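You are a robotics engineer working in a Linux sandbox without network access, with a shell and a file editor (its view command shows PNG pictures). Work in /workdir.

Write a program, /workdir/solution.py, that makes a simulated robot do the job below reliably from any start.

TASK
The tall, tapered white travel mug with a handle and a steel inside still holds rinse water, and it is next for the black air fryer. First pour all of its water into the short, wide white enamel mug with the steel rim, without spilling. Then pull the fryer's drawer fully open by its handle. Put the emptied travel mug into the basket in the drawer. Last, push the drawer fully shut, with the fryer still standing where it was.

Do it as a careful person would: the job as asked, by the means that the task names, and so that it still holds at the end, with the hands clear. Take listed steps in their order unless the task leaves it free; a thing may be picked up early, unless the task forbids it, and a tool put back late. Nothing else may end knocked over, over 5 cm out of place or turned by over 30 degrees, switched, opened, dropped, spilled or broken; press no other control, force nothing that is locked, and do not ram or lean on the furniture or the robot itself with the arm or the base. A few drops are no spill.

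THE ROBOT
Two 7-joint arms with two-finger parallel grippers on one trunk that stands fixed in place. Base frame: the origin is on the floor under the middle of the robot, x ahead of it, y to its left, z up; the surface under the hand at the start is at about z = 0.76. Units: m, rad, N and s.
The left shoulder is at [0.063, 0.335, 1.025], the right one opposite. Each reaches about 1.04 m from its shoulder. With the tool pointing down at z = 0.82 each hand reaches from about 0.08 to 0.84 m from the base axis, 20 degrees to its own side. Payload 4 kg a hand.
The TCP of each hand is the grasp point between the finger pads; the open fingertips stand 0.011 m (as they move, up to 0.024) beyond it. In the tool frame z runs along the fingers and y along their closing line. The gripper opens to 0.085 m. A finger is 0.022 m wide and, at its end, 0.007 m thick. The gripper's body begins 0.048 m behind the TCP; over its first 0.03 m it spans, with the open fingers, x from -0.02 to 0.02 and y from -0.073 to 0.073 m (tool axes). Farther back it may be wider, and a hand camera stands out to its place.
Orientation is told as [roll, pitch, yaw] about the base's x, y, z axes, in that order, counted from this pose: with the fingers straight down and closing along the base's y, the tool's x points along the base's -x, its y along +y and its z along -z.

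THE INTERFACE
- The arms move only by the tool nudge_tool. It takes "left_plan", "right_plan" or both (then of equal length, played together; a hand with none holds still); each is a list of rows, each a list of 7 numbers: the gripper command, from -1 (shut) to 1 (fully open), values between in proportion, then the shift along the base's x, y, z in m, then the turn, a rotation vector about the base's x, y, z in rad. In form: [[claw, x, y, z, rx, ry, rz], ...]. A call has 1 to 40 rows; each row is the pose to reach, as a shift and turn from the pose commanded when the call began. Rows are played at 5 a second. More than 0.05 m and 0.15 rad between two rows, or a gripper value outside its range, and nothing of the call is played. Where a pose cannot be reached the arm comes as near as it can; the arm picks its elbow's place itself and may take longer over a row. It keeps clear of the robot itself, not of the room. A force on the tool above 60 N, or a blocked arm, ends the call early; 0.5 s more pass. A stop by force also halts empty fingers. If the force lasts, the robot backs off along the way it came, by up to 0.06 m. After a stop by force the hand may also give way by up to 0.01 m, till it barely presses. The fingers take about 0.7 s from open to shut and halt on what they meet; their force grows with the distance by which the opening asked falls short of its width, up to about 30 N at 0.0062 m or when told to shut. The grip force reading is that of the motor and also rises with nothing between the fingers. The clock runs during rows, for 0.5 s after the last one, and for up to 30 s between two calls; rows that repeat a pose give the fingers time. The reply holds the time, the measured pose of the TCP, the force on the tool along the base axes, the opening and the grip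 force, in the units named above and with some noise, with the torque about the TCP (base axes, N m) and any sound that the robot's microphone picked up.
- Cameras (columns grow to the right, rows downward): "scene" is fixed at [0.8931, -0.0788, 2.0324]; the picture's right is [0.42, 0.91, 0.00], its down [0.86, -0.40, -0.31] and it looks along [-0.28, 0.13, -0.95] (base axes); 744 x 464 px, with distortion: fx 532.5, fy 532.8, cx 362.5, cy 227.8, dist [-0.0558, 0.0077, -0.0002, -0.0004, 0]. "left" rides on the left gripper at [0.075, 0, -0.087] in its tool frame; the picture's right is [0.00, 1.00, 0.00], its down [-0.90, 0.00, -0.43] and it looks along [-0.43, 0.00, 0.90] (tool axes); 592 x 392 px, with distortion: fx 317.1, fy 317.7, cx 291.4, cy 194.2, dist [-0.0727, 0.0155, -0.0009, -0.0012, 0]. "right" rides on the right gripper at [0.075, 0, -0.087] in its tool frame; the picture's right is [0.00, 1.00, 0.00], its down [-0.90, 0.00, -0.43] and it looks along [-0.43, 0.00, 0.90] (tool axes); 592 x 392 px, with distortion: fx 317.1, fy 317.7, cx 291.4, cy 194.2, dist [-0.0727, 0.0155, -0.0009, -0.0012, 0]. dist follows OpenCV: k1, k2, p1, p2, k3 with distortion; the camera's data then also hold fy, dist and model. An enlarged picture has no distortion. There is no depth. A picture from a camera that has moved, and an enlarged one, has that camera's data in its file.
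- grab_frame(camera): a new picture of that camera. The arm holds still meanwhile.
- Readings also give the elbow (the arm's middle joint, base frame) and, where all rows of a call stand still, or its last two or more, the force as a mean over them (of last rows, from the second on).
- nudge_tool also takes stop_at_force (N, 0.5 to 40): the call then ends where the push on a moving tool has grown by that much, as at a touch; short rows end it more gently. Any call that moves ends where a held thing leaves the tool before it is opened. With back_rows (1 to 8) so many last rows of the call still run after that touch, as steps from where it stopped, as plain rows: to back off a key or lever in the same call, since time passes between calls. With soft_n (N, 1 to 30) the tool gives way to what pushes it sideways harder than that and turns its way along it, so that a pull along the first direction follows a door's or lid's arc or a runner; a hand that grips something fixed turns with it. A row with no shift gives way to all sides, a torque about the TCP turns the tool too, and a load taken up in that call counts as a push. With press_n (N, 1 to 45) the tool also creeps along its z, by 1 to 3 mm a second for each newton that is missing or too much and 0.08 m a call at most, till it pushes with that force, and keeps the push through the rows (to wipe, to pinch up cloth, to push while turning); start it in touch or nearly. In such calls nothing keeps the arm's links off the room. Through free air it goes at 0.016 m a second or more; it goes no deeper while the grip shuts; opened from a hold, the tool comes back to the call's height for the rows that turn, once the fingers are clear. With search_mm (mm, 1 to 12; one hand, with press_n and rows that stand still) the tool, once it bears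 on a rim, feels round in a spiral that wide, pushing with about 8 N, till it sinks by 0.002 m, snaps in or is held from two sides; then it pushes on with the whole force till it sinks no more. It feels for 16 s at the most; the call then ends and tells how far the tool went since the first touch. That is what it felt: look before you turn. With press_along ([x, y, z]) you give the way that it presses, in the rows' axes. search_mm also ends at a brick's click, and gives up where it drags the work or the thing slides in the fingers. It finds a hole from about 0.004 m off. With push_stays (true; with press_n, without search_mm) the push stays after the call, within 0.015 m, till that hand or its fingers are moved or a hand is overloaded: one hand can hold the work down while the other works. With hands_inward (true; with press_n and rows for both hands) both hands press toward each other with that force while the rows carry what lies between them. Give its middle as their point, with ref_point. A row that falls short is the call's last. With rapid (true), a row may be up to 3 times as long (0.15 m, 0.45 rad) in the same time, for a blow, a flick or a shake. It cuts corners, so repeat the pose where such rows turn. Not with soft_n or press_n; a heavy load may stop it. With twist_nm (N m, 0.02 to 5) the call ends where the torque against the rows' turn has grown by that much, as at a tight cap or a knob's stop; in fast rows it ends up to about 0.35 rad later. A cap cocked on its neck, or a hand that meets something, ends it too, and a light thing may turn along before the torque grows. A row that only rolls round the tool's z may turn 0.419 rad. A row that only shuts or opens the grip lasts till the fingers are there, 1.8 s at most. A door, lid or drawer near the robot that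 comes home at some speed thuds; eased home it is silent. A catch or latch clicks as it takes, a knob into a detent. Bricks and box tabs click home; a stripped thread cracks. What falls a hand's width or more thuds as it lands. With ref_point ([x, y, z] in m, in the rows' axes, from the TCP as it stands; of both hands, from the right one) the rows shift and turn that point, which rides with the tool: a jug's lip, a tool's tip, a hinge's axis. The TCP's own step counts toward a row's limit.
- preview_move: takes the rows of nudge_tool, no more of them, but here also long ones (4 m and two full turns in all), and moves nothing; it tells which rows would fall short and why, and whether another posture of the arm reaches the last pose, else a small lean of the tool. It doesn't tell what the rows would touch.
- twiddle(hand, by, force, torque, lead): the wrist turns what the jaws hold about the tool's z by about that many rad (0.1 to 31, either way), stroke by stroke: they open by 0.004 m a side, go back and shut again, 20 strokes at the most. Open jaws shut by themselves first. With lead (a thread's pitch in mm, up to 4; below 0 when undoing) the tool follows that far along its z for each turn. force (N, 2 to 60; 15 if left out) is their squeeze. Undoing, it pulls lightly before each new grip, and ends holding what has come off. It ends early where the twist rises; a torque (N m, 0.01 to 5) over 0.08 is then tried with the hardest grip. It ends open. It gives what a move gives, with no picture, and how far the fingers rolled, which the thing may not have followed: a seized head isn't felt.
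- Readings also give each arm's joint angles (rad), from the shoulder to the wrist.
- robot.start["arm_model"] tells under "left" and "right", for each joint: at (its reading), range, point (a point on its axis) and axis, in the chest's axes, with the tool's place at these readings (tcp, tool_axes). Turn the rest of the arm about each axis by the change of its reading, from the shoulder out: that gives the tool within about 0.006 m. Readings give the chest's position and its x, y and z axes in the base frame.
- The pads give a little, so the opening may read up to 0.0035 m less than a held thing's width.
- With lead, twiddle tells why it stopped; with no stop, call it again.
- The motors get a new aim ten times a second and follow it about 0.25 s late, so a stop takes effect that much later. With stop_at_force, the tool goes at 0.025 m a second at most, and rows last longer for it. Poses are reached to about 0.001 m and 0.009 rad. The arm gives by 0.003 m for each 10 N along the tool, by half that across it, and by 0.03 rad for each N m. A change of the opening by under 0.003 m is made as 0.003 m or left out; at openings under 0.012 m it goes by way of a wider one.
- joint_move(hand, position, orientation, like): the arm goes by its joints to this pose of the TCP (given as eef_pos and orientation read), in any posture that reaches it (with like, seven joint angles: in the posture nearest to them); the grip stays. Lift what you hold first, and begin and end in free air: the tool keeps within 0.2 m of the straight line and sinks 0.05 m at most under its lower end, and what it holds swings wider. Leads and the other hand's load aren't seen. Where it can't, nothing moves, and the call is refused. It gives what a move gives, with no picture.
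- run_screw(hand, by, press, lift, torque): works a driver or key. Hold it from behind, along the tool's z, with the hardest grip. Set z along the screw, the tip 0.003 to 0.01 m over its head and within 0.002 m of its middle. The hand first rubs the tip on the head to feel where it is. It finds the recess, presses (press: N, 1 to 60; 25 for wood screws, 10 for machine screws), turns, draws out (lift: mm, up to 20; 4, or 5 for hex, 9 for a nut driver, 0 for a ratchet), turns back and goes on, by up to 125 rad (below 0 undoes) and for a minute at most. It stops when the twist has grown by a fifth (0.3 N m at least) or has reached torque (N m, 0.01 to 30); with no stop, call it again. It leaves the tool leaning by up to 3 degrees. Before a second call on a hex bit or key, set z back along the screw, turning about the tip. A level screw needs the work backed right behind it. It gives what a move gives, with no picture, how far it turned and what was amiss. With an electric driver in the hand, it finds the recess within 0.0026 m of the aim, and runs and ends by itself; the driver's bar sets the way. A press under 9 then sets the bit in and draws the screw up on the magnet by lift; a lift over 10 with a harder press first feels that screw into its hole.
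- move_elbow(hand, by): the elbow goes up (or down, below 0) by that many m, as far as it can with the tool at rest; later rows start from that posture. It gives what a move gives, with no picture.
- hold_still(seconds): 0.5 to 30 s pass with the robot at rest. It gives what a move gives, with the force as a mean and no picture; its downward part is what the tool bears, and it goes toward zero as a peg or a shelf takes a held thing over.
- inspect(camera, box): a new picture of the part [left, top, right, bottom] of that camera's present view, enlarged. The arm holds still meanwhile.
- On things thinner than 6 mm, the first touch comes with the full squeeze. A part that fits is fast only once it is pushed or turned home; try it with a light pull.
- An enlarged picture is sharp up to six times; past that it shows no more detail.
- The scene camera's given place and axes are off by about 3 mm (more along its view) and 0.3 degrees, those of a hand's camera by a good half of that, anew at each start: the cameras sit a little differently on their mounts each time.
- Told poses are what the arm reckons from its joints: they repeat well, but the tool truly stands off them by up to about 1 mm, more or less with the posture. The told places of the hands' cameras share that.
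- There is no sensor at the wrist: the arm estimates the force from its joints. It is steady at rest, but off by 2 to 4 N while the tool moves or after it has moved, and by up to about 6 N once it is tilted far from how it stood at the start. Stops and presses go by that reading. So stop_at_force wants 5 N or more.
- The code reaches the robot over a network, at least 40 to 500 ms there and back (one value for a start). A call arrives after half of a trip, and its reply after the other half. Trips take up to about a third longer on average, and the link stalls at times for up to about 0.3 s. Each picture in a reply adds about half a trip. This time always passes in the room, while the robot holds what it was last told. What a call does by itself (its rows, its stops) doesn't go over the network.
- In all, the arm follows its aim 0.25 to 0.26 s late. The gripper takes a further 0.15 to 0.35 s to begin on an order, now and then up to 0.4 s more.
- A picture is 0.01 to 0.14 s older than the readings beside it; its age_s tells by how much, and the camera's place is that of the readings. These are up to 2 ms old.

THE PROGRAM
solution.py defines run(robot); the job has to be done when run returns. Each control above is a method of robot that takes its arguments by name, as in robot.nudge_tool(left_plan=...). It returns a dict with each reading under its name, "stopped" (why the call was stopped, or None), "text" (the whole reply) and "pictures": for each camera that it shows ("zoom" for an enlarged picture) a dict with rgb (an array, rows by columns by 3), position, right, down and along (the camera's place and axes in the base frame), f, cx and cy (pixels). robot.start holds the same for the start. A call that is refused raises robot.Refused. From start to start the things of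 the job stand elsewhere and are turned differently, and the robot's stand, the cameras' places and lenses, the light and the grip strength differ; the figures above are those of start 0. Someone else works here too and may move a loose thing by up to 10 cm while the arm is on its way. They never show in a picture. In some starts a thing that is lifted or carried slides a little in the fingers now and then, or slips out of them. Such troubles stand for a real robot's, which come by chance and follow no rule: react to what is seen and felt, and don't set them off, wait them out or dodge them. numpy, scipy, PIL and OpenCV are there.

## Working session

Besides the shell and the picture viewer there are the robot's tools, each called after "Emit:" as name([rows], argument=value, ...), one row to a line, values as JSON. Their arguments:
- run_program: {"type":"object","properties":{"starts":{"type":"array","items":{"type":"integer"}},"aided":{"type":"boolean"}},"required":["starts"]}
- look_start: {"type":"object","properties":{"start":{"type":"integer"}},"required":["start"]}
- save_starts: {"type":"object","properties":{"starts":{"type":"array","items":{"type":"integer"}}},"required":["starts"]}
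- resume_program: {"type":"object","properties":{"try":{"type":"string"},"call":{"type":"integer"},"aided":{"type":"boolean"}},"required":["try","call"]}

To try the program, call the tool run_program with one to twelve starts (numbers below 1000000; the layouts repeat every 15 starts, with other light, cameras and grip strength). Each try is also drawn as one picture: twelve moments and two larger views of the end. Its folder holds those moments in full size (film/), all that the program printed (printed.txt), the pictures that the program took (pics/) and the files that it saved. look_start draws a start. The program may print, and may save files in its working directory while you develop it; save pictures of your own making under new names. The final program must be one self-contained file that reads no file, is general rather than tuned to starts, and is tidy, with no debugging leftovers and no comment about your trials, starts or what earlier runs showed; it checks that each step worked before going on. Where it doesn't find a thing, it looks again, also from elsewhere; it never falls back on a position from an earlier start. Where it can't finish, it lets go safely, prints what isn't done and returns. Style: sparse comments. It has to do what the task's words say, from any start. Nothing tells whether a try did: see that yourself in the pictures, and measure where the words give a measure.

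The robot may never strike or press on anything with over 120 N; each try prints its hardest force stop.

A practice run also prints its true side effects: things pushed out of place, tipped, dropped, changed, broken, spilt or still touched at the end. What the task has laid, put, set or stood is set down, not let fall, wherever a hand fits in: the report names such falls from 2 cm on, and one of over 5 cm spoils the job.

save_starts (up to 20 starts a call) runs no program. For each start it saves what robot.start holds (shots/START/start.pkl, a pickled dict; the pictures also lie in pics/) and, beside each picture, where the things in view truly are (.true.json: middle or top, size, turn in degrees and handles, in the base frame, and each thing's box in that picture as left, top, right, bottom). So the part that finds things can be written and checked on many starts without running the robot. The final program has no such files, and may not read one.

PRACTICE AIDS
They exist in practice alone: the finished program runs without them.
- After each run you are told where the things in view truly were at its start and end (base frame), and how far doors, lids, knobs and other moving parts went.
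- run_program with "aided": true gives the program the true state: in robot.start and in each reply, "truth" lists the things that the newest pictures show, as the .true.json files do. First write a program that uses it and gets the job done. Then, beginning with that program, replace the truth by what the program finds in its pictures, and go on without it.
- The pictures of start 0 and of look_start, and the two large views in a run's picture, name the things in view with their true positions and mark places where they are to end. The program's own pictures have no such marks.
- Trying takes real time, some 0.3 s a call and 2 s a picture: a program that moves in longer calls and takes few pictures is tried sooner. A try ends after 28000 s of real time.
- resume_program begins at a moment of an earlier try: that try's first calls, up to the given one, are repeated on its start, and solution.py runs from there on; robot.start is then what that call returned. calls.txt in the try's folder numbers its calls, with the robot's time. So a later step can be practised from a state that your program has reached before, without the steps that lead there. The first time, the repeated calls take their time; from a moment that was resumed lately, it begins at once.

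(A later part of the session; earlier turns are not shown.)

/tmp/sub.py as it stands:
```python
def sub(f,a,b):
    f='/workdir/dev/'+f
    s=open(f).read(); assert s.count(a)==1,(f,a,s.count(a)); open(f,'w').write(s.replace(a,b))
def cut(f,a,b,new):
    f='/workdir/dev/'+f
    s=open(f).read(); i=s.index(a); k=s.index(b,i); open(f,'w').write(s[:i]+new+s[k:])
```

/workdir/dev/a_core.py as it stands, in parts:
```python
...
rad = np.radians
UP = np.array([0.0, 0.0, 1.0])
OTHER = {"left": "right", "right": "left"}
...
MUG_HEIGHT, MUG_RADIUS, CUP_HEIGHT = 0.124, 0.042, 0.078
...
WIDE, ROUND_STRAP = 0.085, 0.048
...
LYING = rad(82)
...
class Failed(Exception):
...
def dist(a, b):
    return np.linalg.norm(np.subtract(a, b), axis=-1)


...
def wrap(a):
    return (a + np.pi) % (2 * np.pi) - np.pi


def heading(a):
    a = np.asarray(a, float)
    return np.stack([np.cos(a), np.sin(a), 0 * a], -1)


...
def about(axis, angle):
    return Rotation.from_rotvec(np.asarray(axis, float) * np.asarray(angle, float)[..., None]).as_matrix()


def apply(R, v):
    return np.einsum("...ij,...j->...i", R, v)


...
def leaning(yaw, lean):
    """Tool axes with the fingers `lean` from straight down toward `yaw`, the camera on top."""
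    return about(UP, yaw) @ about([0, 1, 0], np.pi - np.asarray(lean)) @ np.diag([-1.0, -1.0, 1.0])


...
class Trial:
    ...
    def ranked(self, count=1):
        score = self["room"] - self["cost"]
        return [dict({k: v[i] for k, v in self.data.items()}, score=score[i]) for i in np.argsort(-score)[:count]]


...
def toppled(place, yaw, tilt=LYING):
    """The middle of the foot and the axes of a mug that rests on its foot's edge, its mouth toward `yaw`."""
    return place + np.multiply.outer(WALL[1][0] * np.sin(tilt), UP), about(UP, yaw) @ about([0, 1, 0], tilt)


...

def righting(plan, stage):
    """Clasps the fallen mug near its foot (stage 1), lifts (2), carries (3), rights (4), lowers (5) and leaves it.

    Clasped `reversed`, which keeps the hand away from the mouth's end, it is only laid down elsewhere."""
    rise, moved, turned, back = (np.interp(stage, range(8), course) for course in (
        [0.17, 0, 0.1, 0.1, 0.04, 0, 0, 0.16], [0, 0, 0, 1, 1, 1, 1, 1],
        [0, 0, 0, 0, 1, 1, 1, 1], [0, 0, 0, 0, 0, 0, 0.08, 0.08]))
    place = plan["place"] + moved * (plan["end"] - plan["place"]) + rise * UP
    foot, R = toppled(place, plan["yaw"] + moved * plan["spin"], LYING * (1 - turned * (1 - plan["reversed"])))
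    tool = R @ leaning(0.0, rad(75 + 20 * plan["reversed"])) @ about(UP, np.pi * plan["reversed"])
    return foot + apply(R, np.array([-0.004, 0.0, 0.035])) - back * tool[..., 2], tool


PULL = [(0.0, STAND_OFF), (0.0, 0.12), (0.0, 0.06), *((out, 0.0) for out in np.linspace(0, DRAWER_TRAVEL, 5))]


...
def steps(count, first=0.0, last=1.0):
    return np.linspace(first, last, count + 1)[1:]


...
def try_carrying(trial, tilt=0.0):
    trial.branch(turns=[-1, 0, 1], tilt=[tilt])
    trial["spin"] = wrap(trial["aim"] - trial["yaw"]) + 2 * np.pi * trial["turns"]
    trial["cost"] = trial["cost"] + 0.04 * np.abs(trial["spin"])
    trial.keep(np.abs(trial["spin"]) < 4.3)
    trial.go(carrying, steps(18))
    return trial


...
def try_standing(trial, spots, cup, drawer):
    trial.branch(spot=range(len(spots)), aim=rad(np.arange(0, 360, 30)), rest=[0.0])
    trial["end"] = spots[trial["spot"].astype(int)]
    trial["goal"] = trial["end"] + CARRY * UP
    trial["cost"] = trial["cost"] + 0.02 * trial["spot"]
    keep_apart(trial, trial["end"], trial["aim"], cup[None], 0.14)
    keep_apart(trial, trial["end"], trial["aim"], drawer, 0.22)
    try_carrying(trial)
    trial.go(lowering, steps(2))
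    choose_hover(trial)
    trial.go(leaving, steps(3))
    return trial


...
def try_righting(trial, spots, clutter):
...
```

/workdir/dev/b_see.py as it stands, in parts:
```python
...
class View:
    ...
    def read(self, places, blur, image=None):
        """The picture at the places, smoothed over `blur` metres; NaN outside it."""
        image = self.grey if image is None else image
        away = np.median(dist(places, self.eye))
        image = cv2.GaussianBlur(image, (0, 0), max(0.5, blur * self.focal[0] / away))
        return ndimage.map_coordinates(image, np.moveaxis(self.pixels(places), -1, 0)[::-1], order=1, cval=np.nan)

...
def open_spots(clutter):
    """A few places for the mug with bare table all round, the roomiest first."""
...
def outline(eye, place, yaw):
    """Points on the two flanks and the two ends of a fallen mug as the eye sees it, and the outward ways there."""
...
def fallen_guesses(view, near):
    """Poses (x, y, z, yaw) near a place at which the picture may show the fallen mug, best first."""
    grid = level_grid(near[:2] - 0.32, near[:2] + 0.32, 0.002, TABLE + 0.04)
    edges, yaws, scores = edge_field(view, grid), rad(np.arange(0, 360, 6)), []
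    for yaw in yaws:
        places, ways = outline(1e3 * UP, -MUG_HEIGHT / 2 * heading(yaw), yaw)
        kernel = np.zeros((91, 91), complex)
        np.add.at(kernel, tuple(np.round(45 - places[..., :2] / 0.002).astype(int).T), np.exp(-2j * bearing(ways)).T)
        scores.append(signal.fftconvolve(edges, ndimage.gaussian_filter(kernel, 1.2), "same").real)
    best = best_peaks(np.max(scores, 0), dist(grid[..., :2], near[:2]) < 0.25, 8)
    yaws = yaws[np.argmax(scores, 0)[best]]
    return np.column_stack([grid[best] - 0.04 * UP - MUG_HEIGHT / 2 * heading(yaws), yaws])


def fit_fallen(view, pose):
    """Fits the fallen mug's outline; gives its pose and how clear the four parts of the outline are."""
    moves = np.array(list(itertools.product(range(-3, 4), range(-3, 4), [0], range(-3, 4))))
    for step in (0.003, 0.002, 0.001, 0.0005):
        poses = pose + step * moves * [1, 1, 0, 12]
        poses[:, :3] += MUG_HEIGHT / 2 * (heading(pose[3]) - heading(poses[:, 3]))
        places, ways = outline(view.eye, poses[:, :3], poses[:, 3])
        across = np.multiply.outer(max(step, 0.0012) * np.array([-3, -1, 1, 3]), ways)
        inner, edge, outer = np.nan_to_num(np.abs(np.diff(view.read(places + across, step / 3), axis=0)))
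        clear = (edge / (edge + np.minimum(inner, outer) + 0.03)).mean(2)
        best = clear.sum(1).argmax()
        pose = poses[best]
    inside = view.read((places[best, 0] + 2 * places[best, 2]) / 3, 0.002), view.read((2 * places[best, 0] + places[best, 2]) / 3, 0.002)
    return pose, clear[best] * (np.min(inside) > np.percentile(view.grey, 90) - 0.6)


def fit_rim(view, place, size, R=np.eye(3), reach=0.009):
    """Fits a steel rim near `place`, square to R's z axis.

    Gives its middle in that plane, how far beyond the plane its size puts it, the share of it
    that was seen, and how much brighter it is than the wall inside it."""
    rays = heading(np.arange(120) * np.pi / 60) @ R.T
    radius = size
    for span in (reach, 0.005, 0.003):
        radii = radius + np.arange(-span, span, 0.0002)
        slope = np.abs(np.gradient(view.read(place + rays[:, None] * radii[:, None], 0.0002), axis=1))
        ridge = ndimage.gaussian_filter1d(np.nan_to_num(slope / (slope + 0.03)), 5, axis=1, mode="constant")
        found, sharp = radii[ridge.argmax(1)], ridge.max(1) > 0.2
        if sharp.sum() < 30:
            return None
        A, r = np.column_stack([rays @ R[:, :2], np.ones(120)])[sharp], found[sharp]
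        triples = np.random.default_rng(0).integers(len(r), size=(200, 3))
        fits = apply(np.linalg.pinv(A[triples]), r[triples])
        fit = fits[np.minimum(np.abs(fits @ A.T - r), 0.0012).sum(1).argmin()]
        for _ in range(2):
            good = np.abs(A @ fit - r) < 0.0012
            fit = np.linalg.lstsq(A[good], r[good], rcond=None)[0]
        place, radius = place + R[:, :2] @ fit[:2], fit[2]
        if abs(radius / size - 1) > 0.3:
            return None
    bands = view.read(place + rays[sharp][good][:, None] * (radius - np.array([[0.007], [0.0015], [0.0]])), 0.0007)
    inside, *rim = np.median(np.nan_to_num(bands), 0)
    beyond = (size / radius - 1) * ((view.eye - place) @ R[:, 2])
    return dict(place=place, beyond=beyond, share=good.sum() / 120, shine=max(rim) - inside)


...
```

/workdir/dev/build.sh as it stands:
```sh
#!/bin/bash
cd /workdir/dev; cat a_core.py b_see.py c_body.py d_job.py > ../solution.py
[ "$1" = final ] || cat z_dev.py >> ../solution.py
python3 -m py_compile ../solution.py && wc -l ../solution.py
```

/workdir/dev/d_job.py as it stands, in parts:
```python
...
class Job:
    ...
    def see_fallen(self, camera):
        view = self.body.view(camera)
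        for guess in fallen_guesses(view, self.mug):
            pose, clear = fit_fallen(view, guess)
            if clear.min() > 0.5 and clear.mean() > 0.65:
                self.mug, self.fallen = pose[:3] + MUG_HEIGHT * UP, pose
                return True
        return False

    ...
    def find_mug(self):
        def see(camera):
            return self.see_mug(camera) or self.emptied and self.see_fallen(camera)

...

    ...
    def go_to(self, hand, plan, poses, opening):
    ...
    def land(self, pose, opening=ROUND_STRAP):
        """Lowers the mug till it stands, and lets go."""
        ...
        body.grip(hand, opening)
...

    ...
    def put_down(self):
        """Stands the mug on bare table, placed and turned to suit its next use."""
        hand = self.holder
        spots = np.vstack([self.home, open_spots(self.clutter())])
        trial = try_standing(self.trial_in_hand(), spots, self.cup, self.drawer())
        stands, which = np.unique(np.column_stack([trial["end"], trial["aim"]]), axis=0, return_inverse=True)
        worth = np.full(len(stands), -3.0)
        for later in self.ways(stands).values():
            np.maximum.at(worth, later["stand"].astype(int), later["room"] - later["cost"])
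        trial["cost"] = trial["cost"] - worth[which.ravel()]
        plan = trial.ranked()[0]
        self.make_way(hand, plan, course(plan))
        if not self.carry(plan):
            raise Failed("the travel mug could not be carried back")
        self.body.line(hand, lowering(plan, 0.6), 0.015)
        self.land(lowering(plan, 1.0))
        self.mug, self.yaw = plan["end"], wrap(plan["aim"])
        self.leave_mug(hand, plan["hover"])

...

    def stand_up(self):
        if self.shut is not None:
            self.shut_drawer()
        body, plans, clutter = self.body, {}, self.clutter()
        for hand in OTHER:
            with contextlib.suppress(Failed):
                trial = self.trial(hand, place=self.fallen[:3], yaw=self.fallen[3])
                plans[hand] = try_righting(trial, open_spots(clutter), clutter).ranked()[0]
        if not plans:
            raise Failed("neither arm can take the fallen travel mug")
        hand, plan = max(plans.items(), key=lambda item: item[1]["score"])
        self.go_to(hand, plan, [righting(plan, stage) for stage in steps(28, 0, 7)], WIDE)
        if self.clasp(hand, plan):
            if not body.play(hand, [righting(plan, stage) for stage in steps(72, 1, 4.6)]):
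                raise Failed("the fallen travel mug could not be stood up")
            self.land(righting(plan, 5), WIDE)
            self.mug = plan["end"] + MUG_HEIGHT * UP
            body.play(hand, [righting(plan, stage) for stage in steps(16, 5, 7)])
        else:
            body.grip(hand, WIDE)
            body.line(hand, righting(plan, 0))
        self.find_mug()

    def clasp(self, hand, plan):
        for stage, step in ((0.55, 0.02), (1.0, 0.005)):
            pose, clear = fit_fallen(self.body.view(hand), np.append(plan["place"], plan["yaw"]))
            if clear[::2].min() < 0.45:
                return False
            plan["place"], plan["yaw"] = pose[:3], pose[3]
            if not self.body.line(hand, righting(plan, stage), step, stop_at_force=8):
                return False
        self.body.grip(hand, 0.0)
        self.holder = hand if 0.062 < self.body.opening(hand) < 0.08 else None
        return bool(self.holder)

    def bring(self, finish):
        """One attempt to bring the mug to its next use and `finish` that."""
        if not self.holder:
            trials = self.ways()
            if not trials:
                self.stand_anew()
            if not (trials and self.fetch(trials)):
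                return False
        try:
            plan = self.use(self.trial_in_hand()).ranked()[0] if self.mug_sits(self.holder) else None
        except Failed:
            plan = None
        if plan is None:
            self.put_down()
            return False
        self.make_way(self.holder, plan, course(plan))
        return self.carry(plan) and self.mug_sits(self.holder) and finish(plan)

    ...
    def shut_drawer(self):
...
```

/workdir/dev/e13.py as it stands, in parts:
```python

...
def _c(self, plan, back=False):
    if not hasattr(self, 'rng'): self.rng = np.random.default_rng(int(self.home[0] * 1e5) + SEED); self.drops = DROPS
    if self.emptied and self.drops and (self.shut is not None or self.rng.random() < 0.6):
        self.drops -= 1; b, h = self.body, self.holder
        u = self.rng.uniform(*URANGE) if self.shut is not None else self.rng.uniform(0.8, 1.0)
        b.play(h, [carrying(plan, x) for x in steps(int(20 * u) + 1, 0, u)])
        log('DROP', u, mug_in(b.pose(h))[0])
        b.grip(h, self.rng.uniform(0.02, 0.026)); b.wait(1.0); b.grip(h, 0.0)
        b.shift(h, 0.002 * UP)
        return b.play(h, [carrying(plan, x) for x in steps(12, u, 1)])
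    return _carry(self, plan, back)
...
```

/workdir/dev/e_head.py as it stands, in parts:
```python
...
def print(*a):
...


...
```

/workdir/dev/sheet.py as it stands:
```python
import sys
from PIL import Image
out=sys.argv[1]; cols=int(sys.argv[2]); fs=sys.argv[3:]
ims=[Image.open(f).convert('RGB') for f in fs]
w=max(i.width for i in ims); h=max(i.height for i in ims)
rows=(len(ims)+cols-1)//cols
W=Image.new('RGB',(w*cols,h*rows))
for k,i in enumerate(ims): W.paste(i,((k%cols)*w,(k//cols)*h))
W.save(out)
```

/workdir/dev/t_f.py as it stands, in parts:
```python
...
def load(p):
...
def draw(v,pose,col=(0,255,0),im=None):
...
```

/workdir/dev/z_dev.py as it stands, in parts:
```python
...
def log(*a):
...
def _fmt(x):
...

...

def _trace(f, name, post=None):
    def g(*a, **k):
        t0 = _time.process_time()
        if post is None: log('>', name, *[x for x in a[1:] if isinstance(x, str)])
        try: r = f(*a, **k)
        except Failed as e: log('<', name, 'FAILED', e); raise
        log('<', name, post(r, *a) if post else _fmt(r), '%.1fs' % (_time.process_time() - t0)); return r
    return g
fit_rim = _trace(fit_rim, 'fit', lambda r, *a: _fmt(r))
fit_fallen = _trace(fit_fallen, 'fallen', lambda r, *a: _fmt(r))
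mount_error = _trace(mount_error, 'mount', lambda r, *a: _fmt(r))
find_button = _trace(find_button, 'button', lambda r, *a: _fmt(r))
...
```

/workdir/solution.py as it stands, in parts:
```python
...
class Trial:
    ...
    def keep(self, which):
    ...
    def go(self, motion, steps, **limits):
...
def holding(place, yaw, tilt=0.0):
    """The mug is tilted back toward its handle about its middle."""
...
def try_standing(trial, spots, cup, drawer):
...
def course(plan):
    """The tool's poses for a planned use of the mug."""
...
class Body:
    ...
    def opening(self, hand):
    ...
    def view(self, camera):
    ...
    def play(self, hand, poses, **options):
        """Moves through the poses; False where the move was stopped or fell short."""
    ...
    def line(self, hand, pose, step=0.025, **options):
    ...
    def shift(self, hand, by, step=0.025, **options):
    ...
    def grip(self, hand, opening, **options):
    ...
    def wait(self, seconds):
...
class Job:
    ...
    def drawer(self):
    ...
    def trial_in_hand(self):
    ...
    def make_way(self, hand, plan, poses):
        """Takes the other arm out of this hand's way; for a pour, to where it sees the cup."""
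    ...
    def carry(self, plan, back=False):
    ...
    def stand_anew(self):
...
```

```bash
cd /workdir/dev; python3 - <<'E'
exec(open('t_f.py').read().split('if __name__')[0])
for n in ('297_right','299_right','294_left'):
    v=load(f'/workdir/runs/025_start7/pics/{n}.png'); p,c=fit_fallen(v,np.array([.2417,.2119,.76,4.18])); print(p,c, np.percentile(v.grey,90)); cv2.imwrite(f'/tmp/g_{n}.png',draw(v,p))
E
python3 sheet.py /tmp/s.png 3 /tmp/g_297_right.png /tmp/g_299_right.png /tmp/g_294_left.png
```

```text
[0.24037892 0.21508786 0.76       4.186     ] [0.7950868  0.3039931  0.76319885 0.        ] 5.273
[0.23601995 0.20871021 0.76       4.174     ] [0. 0. 0. 0.] 5.236442
[0.24333875 0.21201851 0.76       4.168     ] [0.82074076 0.5877864  0.8009312  0.7023375 ] 5.1494308
```

View /tmp/s.png

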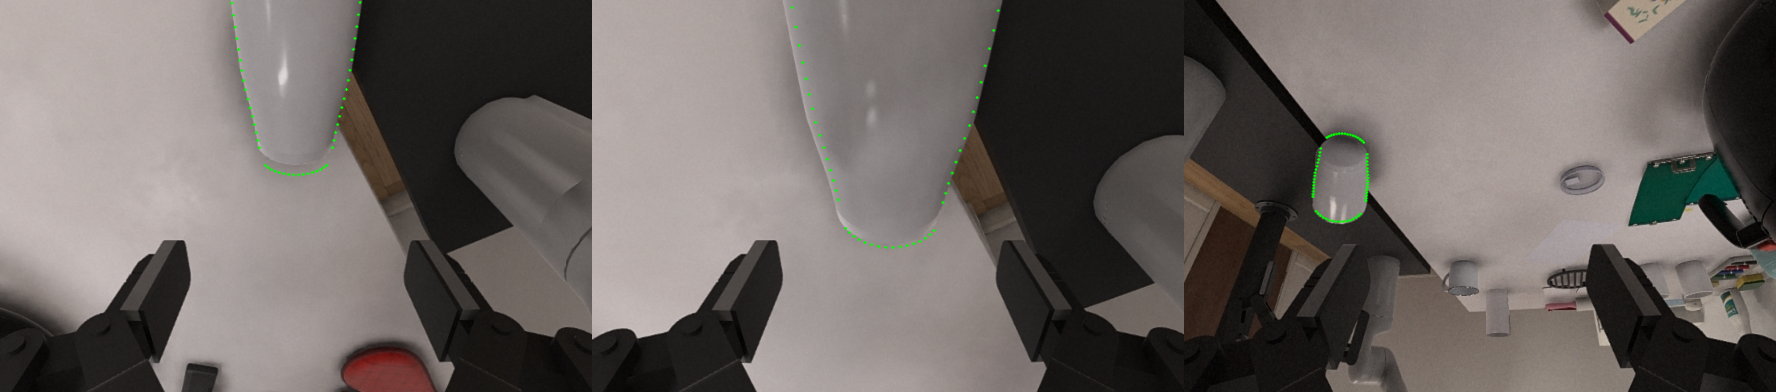

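```bash
cd /workdir/dev; export OMP_NUM_THREADS=1
python3 - <<'E'
exec(open('/tmp/sub.py').read())
cut('a_core.py','def righting(','PULL = [','''def righting(plan, stage):
    """Looks at the fallen mug (stage 0), clasps it (1), lifts (2), carries (3), rights (4), stands (5) and leaves it.

    Clasped `reversed`, which keeps the hand away from the mouth's end, it is only laid down elsewhere."""
    rise, moved, turned, back = (np.interp(stage, range(8), course) for course in (
        [0.17, 0, 0.1, 0.1, 0.04, 0, 0, 0.16], [0, 0, 0, 1, 1, 1, 1, 1],
        [0, 0, 0, 0, 1, 1, 1, 1], [0, 0, 0, 0, 0, 0, 0.08, 0.08]))
    place = plan["place"] + moved * (plan["end"] - plan["place"]) + rise * UP
    foot, R = toppled(place, plan["yaw"] + moved * plan["spin"], LYING * (1 - turned * (1 - plan["reversed"])))
    lean = np.where(plan["reversed"], 95, np.interp(stage, [0, 0.5], [97, 75]))
    tool = R @ leaning(0.0, rad(lean)) @ about(UP, np.pi * plan["reversed"])
    return foot + apply(R, np.array([-0.004, 0.0, 0.035])) - back * tool[..., 2], tool


''')
sub('a_core.py','''    trial["cost"] = trial["cost"] + 0.04 * np.abs(trial["spin"])
    trial.keep''','''    trial["cost"] = trial["cost"] + 0.04 * np.abs(trial["spin"]) + 0.3 * dist(trial["start"], trial["goal"])
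    trial.keep''')
sub('a_core.py','0.02 * trial["spot"]','0.03 * trial["spot"]')
cut('b_see.py','def fit_fallen','def fit_rim','''def fit_fallen(view, pose):
    """The fallen mug's pose near a guess, or None where no white body with a clear outline is there."""
    moves = np.array(list(itertools.product(range(-3, 4), range(-3, 4), [0], range(-3, 4))))
    for step in (0.003, 0.002, 0.001, 0.0005):
        poses = pose + step * moves * [1, 1, 0, 12]
        poses[:, :3] += MUG_HEIGHT / 2 * (heading(pose[3]) - heading(poses[:, 3]))
        places, ways = outline(view.eye, poses[:, :3], poses[:, 3])
        across = np.multiply.outer(max(step, 0.0012) * np.array([-3, -1, 1, 3]), ways)
        inner, edge, outer = np.nan_to_num(np.abs(np.diff(view.read(places + across, step / 3), axis=0)))
        clear = (edge / (edge + np.minimum(inner, outer) + 0.03)).mean(2)
        best = clear.sum(1).argmax()
        pose = poses[best]
    inside = view.read(np.linspace(places[best, 0], places[best, 2], 5)[1:-1], 0.002)
    white = inside.min() > np.percentile(view.grey, 90) - 0.9
    return pose if white and clear[best].min() > 0.3 and clear[best].mean() > 0.62 else None


''')
f='d_job.py'
sub(f,'''            pose, clear = fit_fallen(view, guess)
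            if clear.min() > 0.5 and clear.mean() > 0.65:''','''            pose = fit_fallen(view, guess)
            if pose is not None:''')
sub(f,'np.vstack([self.home, open_spots(self.clutter())])','np.vstack([open_spots(self.clutter()), self.home])')
cut(f,'    def stand_up(self):','    def bring(self','''    def stand_up(self):
        if self.shut is not None:
            self.shut_drawer()
        body, plans, clutter = self.body, {}, self.clutter()
        for hand in OTHER:
            with contextlib.suppress(Failed):
                trial = self.trial(hand, place=self.fallen[:3], yaw=self.fallen[3])
                plans[hand] = try_righting(trial, open_spots(clutter), clutter).ranked()[0]
        if not plans:
            raise Failed("neither arm can take the fallen travel mug")
        hand, plan = max(plans.items(), key=lambda item: item[1]["score"])
        self.go_to(hand, plan, [righting(plan, stage) for stage in steps(28, 0, 7)], WIDE)
        if self.clasp(hand, plan):
            if not body.play(hand, [righting(plan, stage) for stage in steps(60, 1, 4)]):
                raise Failed("the fallen travel mug could not be stood up")
            self.land(righting(plan, 5), WIDE)
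            self.mug = plan["end"] + MUG_HEIGHT * UP
            body.play(hand, [righting(plan, stage) for stage in steps(16, 5, 7)])
        else:
            body.grip(hand, WIDE)
            body.play(hand, [righting(plan, stage) for stage in (0.5, 0)])
        self.find_mug()

    def clasp(self, hand, plan):
        body = self.body
        if not self.see_fallen(hand) or dist(self.fallen[:3], plan["place"]) > 0.03:
            return False
        plan["place"], plan["yaw"] = self.fallen[:3], plan["yaw"] + wrap(self.fallen[3] - plan["yaw"])
        if body.line(hand, righting(plan, 0.5)) and body.line(hand, righting(plan, 1), 0.005, stop_at_force=8):
            body.grip(hand, 0.0)
        if 0.069 < body.opening(hand) < 0.079:
            self.holder = hand
        return self.holder == hand

''')
sub('z_dev.py',"fit_fallen = _trace(fit_fallen, 'fallen', lambda r, *a: _fmt(r))\n","")
sub('z_dev.py',"def _trace(","def _trace(")
sub('e13.py','uniform(0.02, 0.026)','uniform(0.025, 0.034)')
sub('build.sh','[ "$1" = final ] || cat z_dev.py >> ../solution.py','''[ "$1" = final ] || { cat z_dev.py >> ../solution.py; sed -i 's/^    return pose if white and/    log("< fallen", _fmt((pose, clear[best] * white)))\\n&/' ../solution.py; }''')
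E
./build.sh; cat e13.py >> ../solution.py; grep -n -A1 '"< fallen"' ../solution.py
```

```text
1362 ../solution.py
592:    log("< fallen", _fmt((pose, clear[best] * white)))
593-    return pose if white and clear[best].min() > 0.3 and clear[best].mean() > 0.62 else None
```

Emit:
run_program(starts=[3,14], aided=true)

```text
start 3: the program ran to its end; ended at 556 s after 278 calls; force stops 0; side effects: travel mug is still touched; picture: runs/026_start3/film.png
truly, at the start (base frame, m): travel mug middle [0.469, 0.184, 0.822], turned -92.0 degrees; enamel mug middle [0.243, -0.128, 0.799], turned 101.0 degrees; air fryer drawer middle [0.803, 0.156, 0.864], slid to 0.0 (shut 0.0, open 0.235)
truly, at the end (base frame, m): travel mug middle [0.054, -0.014, 0.795], turned 127.0 degrees; enamel mug middle [0.243, -0.128, 0.799], turned 101.0 degrees; air fryer drawer middle [0.711, -0.06, 0.864], slid to 0.235 (shut 0.0, open 0.235); air fryer basket top [0.742, 0.011, 0.807], turned -113.0 degrees; button guard middle [0.678, -0.137, 0.956], slid to 0.0 (shut 0.0, open 0.022); basket release button middle [0.679, -0.135, 0.95], slid to -0.0 (shut 0.0, open 0.005); basket catch middle [0.698, -0.09, 0.941], slid to -0.0 (shut 0.0, open 0.012); air fryer timer dial middle [0.797, 0.141, 1.045], turned to 0.0 degrees (shut 0.0, open 300.0); air fryer temperature dial middle [0.819, 0.189, 1.066], turned to 0.0 degrees (shut 0.0, open 240.0); butcher paper sheet middle [0.59, -0.316, 0.76], its own corners [[0.572, -0.167, 0.76], [0.47, -0.407, 0.761], [0.608, -0.465, 0.761], [0.71, -0.226, 0.76]], 100% lying open; green silicone wrap hook bar middle [0.775, -0.216, 0.764], turned 95.0 degrees; green silicone wrap middle [0.766, -0.101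, 0.762], its own corners [[0.83, -0.201, 0.766], [0.814, 0.008, 0.766], [0.702, -0.001, 0.766], [0.719, -0.21, 0.766]], 100% lying open; heat tape piece middle [0.839, -0.18, 0.76], turned -42.0 degrees; air fryer middle [0.835, 0.23, 0.912], turned -113.0 degrees; fryer basket middle [0.742, 0.011, 0.866], turned -113.0 degrees; tumbler lid middle [0.592, -0.012, 0.768], turned -70.0 degrees
truly, parts that move: air fryer drawer slides from 0 (shut) to 235 (open) mm: 0 at the start, 0 to 235 on the way, 235 at the end; air fryer timer dial turns from 0 (shut) to 300 (open) degrees: 0 at the start, 0 to 0 on the way, 0 at the end; air fryer temperature dial turns from 0 (shut) to 240 (open) degrees: 0 at the start, 0 to 0 on the way, 0 at the end; button guard slides from 0 (shut) to 22 (open) mm: 0 at the start, 0 to 0 on the way, 0 at the end; basket release button slides from 0 (shut) to 5 (open) mm: -0 at the start, -0 to -0 on the way, -0 at the end; green silicone wrap hasp turns from 0 (shut) to -80 (open) degrees: 128 at the start, 128 to 128 on the way, 128 at the end; tape drum turns from 0 (shut) to 360 (open) degrees: -0 at the start, -0 to -0 on the way, -0 at the end; plotter draw button slides from 0 (shut) to 2 (open) mm: -0 at the start, -0 to -0 on the way, -0 at the end
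Stopped: the travel mug was not found. Not done: putting the mug in the basket, shutting the drawer.

start 14: the program ran to its end; ended at 222 s after 132 calls; force stops 0; side effects: none; picture: runs/026_start14/film.png
truly, at the start (base frame, m): travel mug middle [0.318, -0.111, 0.822], turned -176.0 degrees; enamel mug middle [0.449, -0.267, 0.799], turned -112.0 degrees; air fryer drawer middle [0.853, 0.206, 0.864], slid to 0.0 (shut 0.0, open 0.235)
truly, at the end (base frame, m): travel mug middle [0.884, 0.28, 0.87], turned 140.0 degrees; enamel mug middle [0.449, -0.267, 0.799], turned -112.0 degrees; air fryer drawer middle [0.853, 0.206, 0.864], slid to 0.0 (shut 0.0, open 0.235); button guard middle [0.82, 0.13, 0.956], slid to 0.0 (shut 0.0, open 0.022); basket release button middle [0.82, 0.131, 0.95], slid to -0.0 (shut 0.0, open 0.005); basket catch middle [0.84, 0.176, 0.941], slid to -0.0 (shut 0.0, open 0.012); green silicone wrap middle [0.816, -0.051, 0.762], its own corners [[0.88, -0.151, 0.766], [0.864, 0.058, 0.766], [0.752, 0.049, 0.766], [0.769, -0.16, 0.766]], 100% lying open; air fryer timer dial middle [0.847, 0.191, 1.045], turned to 0.0 degrees (shut 0.0, open 300.0); green silicone wrap hasp middle [0.807, 0.059, 0.774], turned to 128.0 degrees (shut 0.0, open -80.0); tumbler lid middle [0.642, 0.038, 0.768], turned -70.0 degrees; green silicone wrap hook bar middle [0.825, -0.166, 0.764], turned 95.0 degrees; green silicone wrap latch bar middle [0.807, 0.061, 0.764], turned 95.0 degrees; teal silicone wrap hasp middle [0.923, -0.087, 0.775], turned to 124.0 degrees (shut 0.0, open -80.0); teal silicone wrap latch bar middle [0.923, -0.088, 0.765], turned -89.0 degrees; air fryer temperature dial middle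 [0.869, 0.239, 1.066], turned to 0.0 degrees (shut 0.0, open 240.0); teal silicone wrap middle [0.921, 0.023, 0.763], its own corners [[0.859, 0.126, 0.766], [0.863, -0.082, 0.768], [0.982, -0.079, 0.766], [0.978, 0.128, 0.766]], 100% lying open
truly, parts that move: air fryer drawer slides from 0 (shut) to 235 (open) mm: 0 at the start, 0 to 235 on the way, 0 at the end; green silicone wrap hasp turns from 0 (shut) to -80 (open) degrees: 128 at the start, 128 to 128 on the way, 128 at the end; button guard slides from 0 (shut) to 22 (open) mm: 0 at the start, 0 to 0 on the way, 0 at the end; basket release button slides from 0 (shut) to 5 (open) mm: -0 at the start, -0 to -0 on the way, -0 at the end; air fryer timer dial turns from 0 (shut) to 300 (open) degrees: 0 at the start, 0 to 0 on the way, 0 at the end; air fryer temperature dial turns from 0 (shut) to 240 (open) degrees: 0 at the start, 0 to 0 on the way, 0 at the end; teal silicone wrap hasp turns from 0 (shut) to -80 (open) degrees: 124 at the start, 124 to 124 on the way, 124 at the end; plotter hood turns from 0 (shut) to 105 (open) degrees: -0 at the start, -0 to -0 on the way, -0 at the end
Done.
```

```bash
cd /workdir; python3 dev/dr.py 026
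```

```text
== 026_start14
w [0.34 -0.11 0.899 t1] [0.34 -0.11 0.984 t1] w [0.48 -0.21 0.984 t1] [0.47 -0.18 0.958 t37] [0.48 -0.21 0.984 t1] open_drawer put_down w 
DROP 0.83 #62:the force on the tool  [0.43 -0.01 0.884 t0] #84:the force on the tool  [0.44 -0.01 0.899 t1] [0.44 -0.01 0.984 t1] 
DROP 0.14 [0.80 0.05 1.097 t21] set_in_basket #115:the force on the tool  w [0.80 0.05 0.932 t0] shut_drawer w
== 026_start3
w [0.47 0.20 0.899 t1] [0.47 0.20 0.984 t1] w [0.25 -0.19 0.984 t1] [0.24 -0.22 0.958 t37] [0.25 -0.19 0.985 t1] open_drawer put_down 
DROP 0.82 #57:the held thing left th put_down FAILED the left hand lost its hold [0.52 0.18 0.854 t82] f75/61/82/42 stand_up {r0.58 rev0} {r0.40 rev0} clasp left f83/29/57/89 f62/79/12/12 f0/0/0/0 f5/60/38/41 f0/0/0/0 f0/0/0/0 f0/0/0/0 f0/0/0/0 False(0.0853) w f65/55/68/69 stand_up {r0.65 rev0} {r0.30 rev0} clasp left f80/37/62/90 True(0.0744) #105:the force on the tool  [0.41 0.35 0.884 t0] w #139:the force on the tool  [0.41 0.35 0.899 t1] [0.41 0.35 0.984 t1] 
DROP 0.06 [0.29 0.25 0.854 t82] f84/79/63/71 stand_up shut_drawer {r0.10 rev0} clasp left f82/64/40/61 True(0.0756) #194:the force on the tool  [0.39 0.05 0.884 t0] open_drawer #209:the force on the tool  [0.39 0.05 0.900 t1] [0.39 0.05 0.985 t1] 
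DROP 0.01 [0.06 -0.03 0.857 t82] w w w w w w find FAILED the travel mug was not found after_slip FAILED the travel mug was not found load FAILED the travel mug was not found let_go
```

```bash
cd /workdir/dev; export OMP_NUM_THREADS=1
python3 - <<'E'
exec(open('/tmp/sub.py').read())
sub('b_see.py','near[:2] - 0.32, near[:2] + 0.32','near[:2] - 0.45, near[:2] + 0.45')
sub('b_see.py','near[:2]) < 0.25, 8)','near[:2]) < 0.38, 10)')
sub('b_see.py','clear[best].min() > 0.3 and clear[best].mean() > 0.62','clear[best, ::2].min() > 0.35 and clear[best].mean() > 0.6')
E
cat > e14.py <<'E'

TRIES = 40
_pd = Job.put_down
def _p(self):
    if not hasattr(self, 'rng'): self.rng = np.random.default_rng(int(self.home[0] * 1e5) + SEED); self.drops = DROPS
    b, h, r = self.body, self.holder, self.rng
    for _ in range(30 if self.emptied and self.drops else 0):
        spot = np.array([[r.uniform(.36, .64), r.uniform(-.12, .32), .884]]); aim = r.uniform(0, 7)
        mouth = spot[0] + .1 * heading(aim)
        if mouth[0] < .33 or dist(mouth[:2], self.fryer[:2]) < .19 or dist(mouth[:2], self.cup[:2]) < .14: continue
        try:
            t = try_standing(self.trial_in_hand(), spot, self.cup, self.drawer() + 9)
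            t.keep(np.abs(wrap(t['aim'] - aim)) < .3)
            t.go(lambda p, u: holding(p['end'] + .03 * UP, p['aim'], -rad(40) * u), steps(4))
        except Failed: continue
        plan = t.ranked()[0]; self.drops -= 1
        self.make_way(h, plan, course(plan)); self.carry(plan)
        b.play(h, [holding(plan['end'] + .03 * UP, plan['aim'], -rad(40) * u) for u in steps(10)])
        log('DROP', 0)
        b.grip(h, 0.06); b.wait(1.0); b.line(h, holding(plan['goal'], plan['aim'])); b.grip(h, 0.0); b.shift(h, 0.002 * UP)
    _pd(self)
Job.put_down = _p
_sr = Job.stand_ready
def _r(self):
    if getattr(self, 'drops', 0) and not self.holder: self.stand_anew(); return False
    return _sr(self)
Job.stand_ready = _r
SEED, DROPS = 0, 5
E
./build.sh; cat e14.py >> ../solution.py
```

```text
1362 ../solution.py
```

Emit:
run_program(starts=[2,6,13], aided=true)

```text
start 2: the program ran to its end; ended at 603 s after 325 calls; force stops 0; side effects: none; picture: runs/027_start2/film.png
truly, at the start (base frame, m): travel mug middle [0.292, 0.152, 0.822], turned 53.0 degrees; enamel mug middle [0.315, -0.137, 0.799], turned 66.0 degrees; air fryer drawer middle [0.803, 0.106, 0.864], slid to 0.0 (shut 0.0, open 0.235)
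truly, at the end (base frame, m): travel mug middle [0.832, 0.181, 0.87], turned 129.0 degrees; enamel mug middle [0.315, -0.137, 0.799], turned 66.0 degrees; air fryer drawer middle [0.803, 0.106, 0.864], slid to 0.0002 (shut 0.0, open 0.235); button guard middle [0.77, 0.029, 0.956], slid to 0.0 (shut 0.0, open 0.022); basket release button middle [0.771, 0.031, 0.95], slid to -0.0 (shut 0.0, open 0.005); basket catch middle [0.79, 0.076, 0.941], slid to -0.0 (shut 0.0, open 0.012); green silicone wrap middle [0.766, -0.151, 0.762], its own corners [[0.83, -0.251, 0.766], [0.814, -0.042, 0.766], [0.702, -0.051, 0.766], [0.718, -0.26, 0.766]], 100% lying open; air fryer timer dial middle [0.797, 0.091, 1.045], turned to 0.0 degrees (shut 0.0, open 300.0); green silicone wrap hasp middle [0.757, -0.041, 0.774], turned to 128.0 degrees (shut 0.0, open -80.0); green silicone wrap hook bar middle [0.775, -0.266, 0.764], turned 95.0 degrees; tumbler lid middle [0.592, -0.062, 0.768], turned -70.0 degrees; green silicone wrap latch bar middle [0.757, -0.039, 0.764], turned 95.0 degrees; teal silicone wrap hasp middle [0.873, -0.187, 0.775], turned to 124.0 degrees (shut 0.0, open -80.0); heat tape piece middle [0.839, -0.23, 0.76], turned -42.0 degrees; teal silicone wrap latch bar middle [0.873, -0.188, 0.765], turned -89.0 degrees; teal silicone wrap middle [0.871, -0.077, 0.763], its own corners [[0.809, 0.026, 0.766], [0.813, -0.182, 0.768], [0.932, -0.179, 0.766], [0.928, 0.028, 0.766]], 100% lying open
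truly, parts that move: air fryer drawer slides from 0 (shut) to 235 (open) mm: 0 at the start, 0 to 235 on the way, 0.2 at the end; air fryer timer dial turns from 0 (shut) to 300 (open) degrees: 0 at the start, 0 to 0 on the way, 0 at the end; tape drum turns from 0 (shut) to 360 (open) degrees: -0 at the start, -0 to -0 on the way, -0 at the end; basket release button slides from 0 (shut) to 5 (open) mm: -0 at the start, -0 to -0 on the way, -0 at the end; button guard slides from 0 (shut) to 22 (open) mm: 0 at the start, 0 to 0 on the way, 0 at the end; air fryer temperature dial turns from 0 (shut) to 240 (open) degrees: 0 at the start, 0 to 0 on the way, 0 at the end; green silicone wrap hasp turns from 0 (shut) to -80 (open) degrees: 128 at the start, 128 to 128 on the way, 128 at the end; teal silicone wrap hasp turns from 0 (shut) to -80 (open) degrees: 124 at the start, 124 to 124 on the way, 124 at the end
Done.

start 6: the program ran to its end; ended at 292 s after 197 calls; force stops 0; side effects: none; picture: runs/027_start6/film.png
truly, at the start (base frame, m): travel mug middle [0.472, 0.116, 0.822], turned 129.0 degrees; enamel mug middle [0.294, -0.285, 0.799], turned 9.0 degrees; air fryer drawer middle [0.853, 0.206, 0.864], slid to 0.0 (shut 0.0, open 0.235)
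truly, at the end (base frame, m): travel mug middle [0.399, -0.081, 0.822], turned 70.0 degrees; enamel mug middle [0.294, -0.285, 0.799], turned 9.0 degrees; air fryer drawer middle [0.853, 0.206, 0.864], slid to 0.0 (shut 0.0, open 0.235); air fryer timer dial middle [0.847, 0.192, 1.045], turned to 0.0 degrees (shut 0.0, open 300.0); air fryer temperature dial middle [0.869, 0.239, 1.066], turned to 0.0 degrees (shut 0.0, open 240.0); button guard middle [0.82, 0.13, 0.956], slid to 0.0 (shut 0.0, open 0.022); basket release button middle [0.821, 0.131, 0.95], slid to -0.0 (shut 0.0, open 0.005); air fryer middle [0.886, 0.28, 0.912], turned -113.0 degrees; tumbler lid middle [0.642, 0.038, 0.768], turned -70.0 degrees; green silicone wrap hasp middle [0.807, 0.059, 0.774], turned to 128.0 degrees (shut 0.0, open -80.0); green silicone wrap latch bar middle [0.807, 0.061, 0.764], turned 95.0 degrees; transfer sheet box middle [0.754, 0.441, 0.783], turned 43.0 degrees; tape drum middle [0.697, 0.55, 0.825], turned to -0.0 degrees (shut 0.0, open 360.0); narrow heat tape roll middle [0.695, 0.552, 0.824], turned 43.0 degrees; green silicone wrap middle [0.816, -0.051, 0.762], its own corners [[0.88, -0.151, 0.766], [0.864, 0.058, 0.766], [0.752, 0.049, 0.766], [0.769, -0.16, 0.766]], 100% lying open; tape dispenser middle [0.684, 0.538, 0.801], turned 43.0 degrees
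truly, parts that move: air fryer drawer slides from 0 (shut) to 235 (open) mm: 0 at the start, 0 to 0 on the way, 0 at the end; button guard slides from 0 (shut) to 22 (open) mm: 0 at the start, 0 to 0 on the way, 0 at the end; basket release button slides from 0 (shut) to 5 (open) mm: -0 at the start, -0 to -0 on the way, -0 at the end; air fryer timer dial turns from 0 (shut) to 300 (open) degrees: 0 at the start, 0 to 0 on the way, 0 at the end; air fryer temperature dial turns from 0 (shut) to 240 (open) degrees: 0 at the start, 0 to 0 on the way, 0 at the end; green silicone wrap hasp turns from 0 (shut) to -80 (open) degrees: 128 at the start, 128 to 128 on the way, 128 at the end; tape drum turns from 0 (shut) to 360 (open) degrees: -0 at the start, -0 to -0 on the way, -0 at the end; teal silicone wrap hasp turns from 0 (shut) to -80 (open) degrees: 124 at the start, 124 to 124 on the way, 124 at the end
Stopped: the travel mug was not found. Not done: opening the drawer, putting the mug in the basket, shutting the drawer.

start 13: the program ran to its end; ended at 578 s after 357 calls; force stops 0; side effects: none; picture: runs/027_start13/film.png
truly, at the start (base frame, m): travel mug middle [0.421, -0.064, 0.822], turned 126.0 degrees; enamel mug middle [0.273, -0.386, 0.799], turned -64.0 degrees; air fryer drawer middle [0.803, 0.156, 0.864], slid to 0.0 (shut 0.0, open 0.235)
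truly, at the end (base frame, m): travel mug middle [0.832, 0.23, 0.87], turned 134.0 degrees; enamel mug middle [0.273, -0.386, 0.799], turned -64.0 degrees; air fryer drawer middle [0.803, 0.156, 0.864], slid to 0.0001 (shut 0.0, open 0.235); button guard middle [0.77, 0.08, 0.956], slid to 0.0 (shut 0.0, open 0.022); basket release button middle [0.771, 0.081, 0.95], slid to -0.0 (shut 0.0, open 0.005); green silicone wrap middle [0.766, -0.101, 0.762], its own corners [[0.83, -0.201, 0.766], [0.814, 0.008, 0.766], [0.702, -0.001, 0.766], [0.719, -0.21, 0.766]], 100% lying open; basket catch middle [0.79, 0.126, 0.941], slid to -0.0 (shut 0.0, open 0.012); air fryer timer dial middle [0.797, 0.141, 1.045], turned to 0.0 degrees (shut 0.0, open 300.0); green silicone wrap hasp middle [0.757, 0.009, 0.774], turned to 128.0 degrees (shut 0.0, open -80.0); green silicone wrap hook bar middle [0.775, -0.216, 0.764], turned 95.0 degrees; tumbler lid middle [0.592, -0.012, 0.768], turned -70.0 degrees; green silicone wrap latch bar middle [0.757, 0.011, 0.764], turned 95.0 degrees; teal silicone wrap hasp middle [0.873, -0.137, 0.775], turned to 124.0 degrees (shut 0.0, open -80.0); teal silicone wrap latch bar middle [0.873, -0.138, 0.765], turned -89.0 degrees; teal silicone wrap middle [0.871, -0.027, 0.763], its own corners [[0.809, 0.076, 0.766], [0.813, -0.132, 0.768], [0.932, -0.129, 0.766], [0.928, 0.078, 0.766]], 100% lying open; air fryer temperature dial middle [0.819, 0.189, 1.066], turned to 0.0 degrees (shut 0.0, open 240.0)
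truly, parts that move: air fryer drawer slides from 0 (shut) to 235 (open) mm: 0 at the start, 0 to 235 on the way, 0.1 at the end; air fryer timer dial turns from 0 (shut) to 300 (open) degrees: 0 at the start, 0 to 0 on the way, 0 at the end; air fryer temperature dial turns from 0 (shut) to 240 (open) degrees: 0 at the start, 0 to 0 on the way, 0 at the end; tape drum turns from 0 (shut) to 360 (open) degrees: -0 at the start, -0 to -0 on the way, -0 at the end; button guard slides from 0 (shut) to 22 (open) mm: 0 at the start, 0 to 0 on the way, 0 at the end; basket release button slides from 0 (shut) to 5 (open) mm: -0 at the start, -0 to -0 on the way, -0 at the end; green silicone wrap hasp turns from 0 (shut) to -80 (open) degrees: 128 at the start, 128 to 128 on the way, 128 at the end; teal silicone wrap hasp turns from 0 (shut) to -80 (open) degrees: 124 at the start, 124 to 124 on the way, 124 at the end
Done.
```

```bash
cd /workdir; python3 dev/dr.py 027 | sed 's/ f0\/0\/0\/0//g; s/:the force on the tool /F/g'
```

```text
== 027_start13
w w w [0.31 -0.34 0.983 t1] [0.31 -0.34 0.984 t1] [0.29 -0.30 0.956 t38] [0.28 -0.33 0.983 t0] open_drawer 
DROP 0.00 
DROP 0.00 
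DROP 0.00 [0.39 -0.06 0.854 t82] w f58/65/75/73 stand_up {r0.50 rev0} {r1.00 rev1} w clasp left f44/55/77/68 True(0.0763) #112F [0.46 0.08 0.884 t0] w stand_anew w stand_anew 
DROP 0.00 stand_anew FAILED the right hand lost its hold [0.59 0.13 0.854 t82] f58/51/41/61 f17/64/39/62 w w f76/75/77/73 stand_up {r0.43 rev0} {r1.00 rev1} w clasp left f67/71/50/65 True(0.0752) #204F [0.45 0.35 0.884 t0] w stand_anew [0.45 0.35 0.899 t1] 
DROP 0.00 stand_anew FAILED the left hand lost its hold [0.54 0.14 0.854 t82] w w f66/60/60/79 stand_up {r0.66 rev0} w clasp left f56/50/54/17 f80/66/42/66 True(0.0767) #283F [0.36 0.08 0.884 t0] w #313F [0.75 0.00 1.097 t21] set_in_basket #340F w [0.75 0.00 0.932 t0] shut_drawer w
== 027_start2
w [0.28 0.14 0.899 t1] [0.28 0.14 0.985 t1] w [0.26 -0.13 0.984 t1] [0.23 -0.14 0.957 t37] [0.26 -0.13 0.985 t1] open_drawer 
DROP 0.00 [0.44 0.16 0.854 t82] w f74/52/65/72 stand_up {r0.51 rev0} clasp left f68/24/47/19 f65/47/32/92 f19/30/37/73 f65/31/73/83 True(0.0744) [0.38 0.03 0.884 t0] stand_anew stand_anew [0.38 0.03 0.899 t1] 
DROP 0.00 
DROP 0.00 
DROP 0.00 stand_anew FAILED the left hand lost its hold [0.28 0.33 0.854 t82] stand_up {r0.83 rev1} clasp left f58/86/85/56 True(0.0762) #159F [0.38 -0.02 0.854 t82] f81/57/80/68 stand_up {r0.44 rev0} {r0.62 rev0} w clasp right f77/51/41/81 True(0.0755) #180F [0.43 0.01 0.884 t0] w stand_anew w [0.43 0.01 0.899 t1] 
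DROP 0.00 stand_anew FAILED the left hand lost its hold [0.52 0.06 0.854 t82] w stand_up {r0.53 rev0} {r0.16 rev1} clasp left f52/22/28/23 f83/19/52/90 True(0.0751) #250F [0.42 0.11 0.884 t0] w #281F [0.75 -0.05 1.099 t21] set_in_basket w [0.75 -0.05 0.932 t0] shut_drawer w
== 027_start6
w [0.48 0.10 0.984 t1] w [0.29 -0.34 0.984 t0] [0.29 -0.36 0.957 t38] [0.29 -0.34 0.983 t0] open_drawer 
DROP 0.00 [0.47 0.04 0.854 t82] f43/55/61/69 w w f72/68/72/63 stand_up {r0.56 rev0} {r1.00 rev0} clasp right f19/92/75/15 f89/63/17/15 f49/28/89/88 True(0.0744) #97F [0.39 -0.01 0.884 t0] stand_anew w stand_up {r0.31 rev0} {r0.47 rev0} w clasp right f30/52/88/17 False(0.0852) w w w w w w w w w w w w find FAILED the travel mug was not found stand_up FAILED the travel mug was not found open_drawer FAILED the travel mug was not found let_go
```

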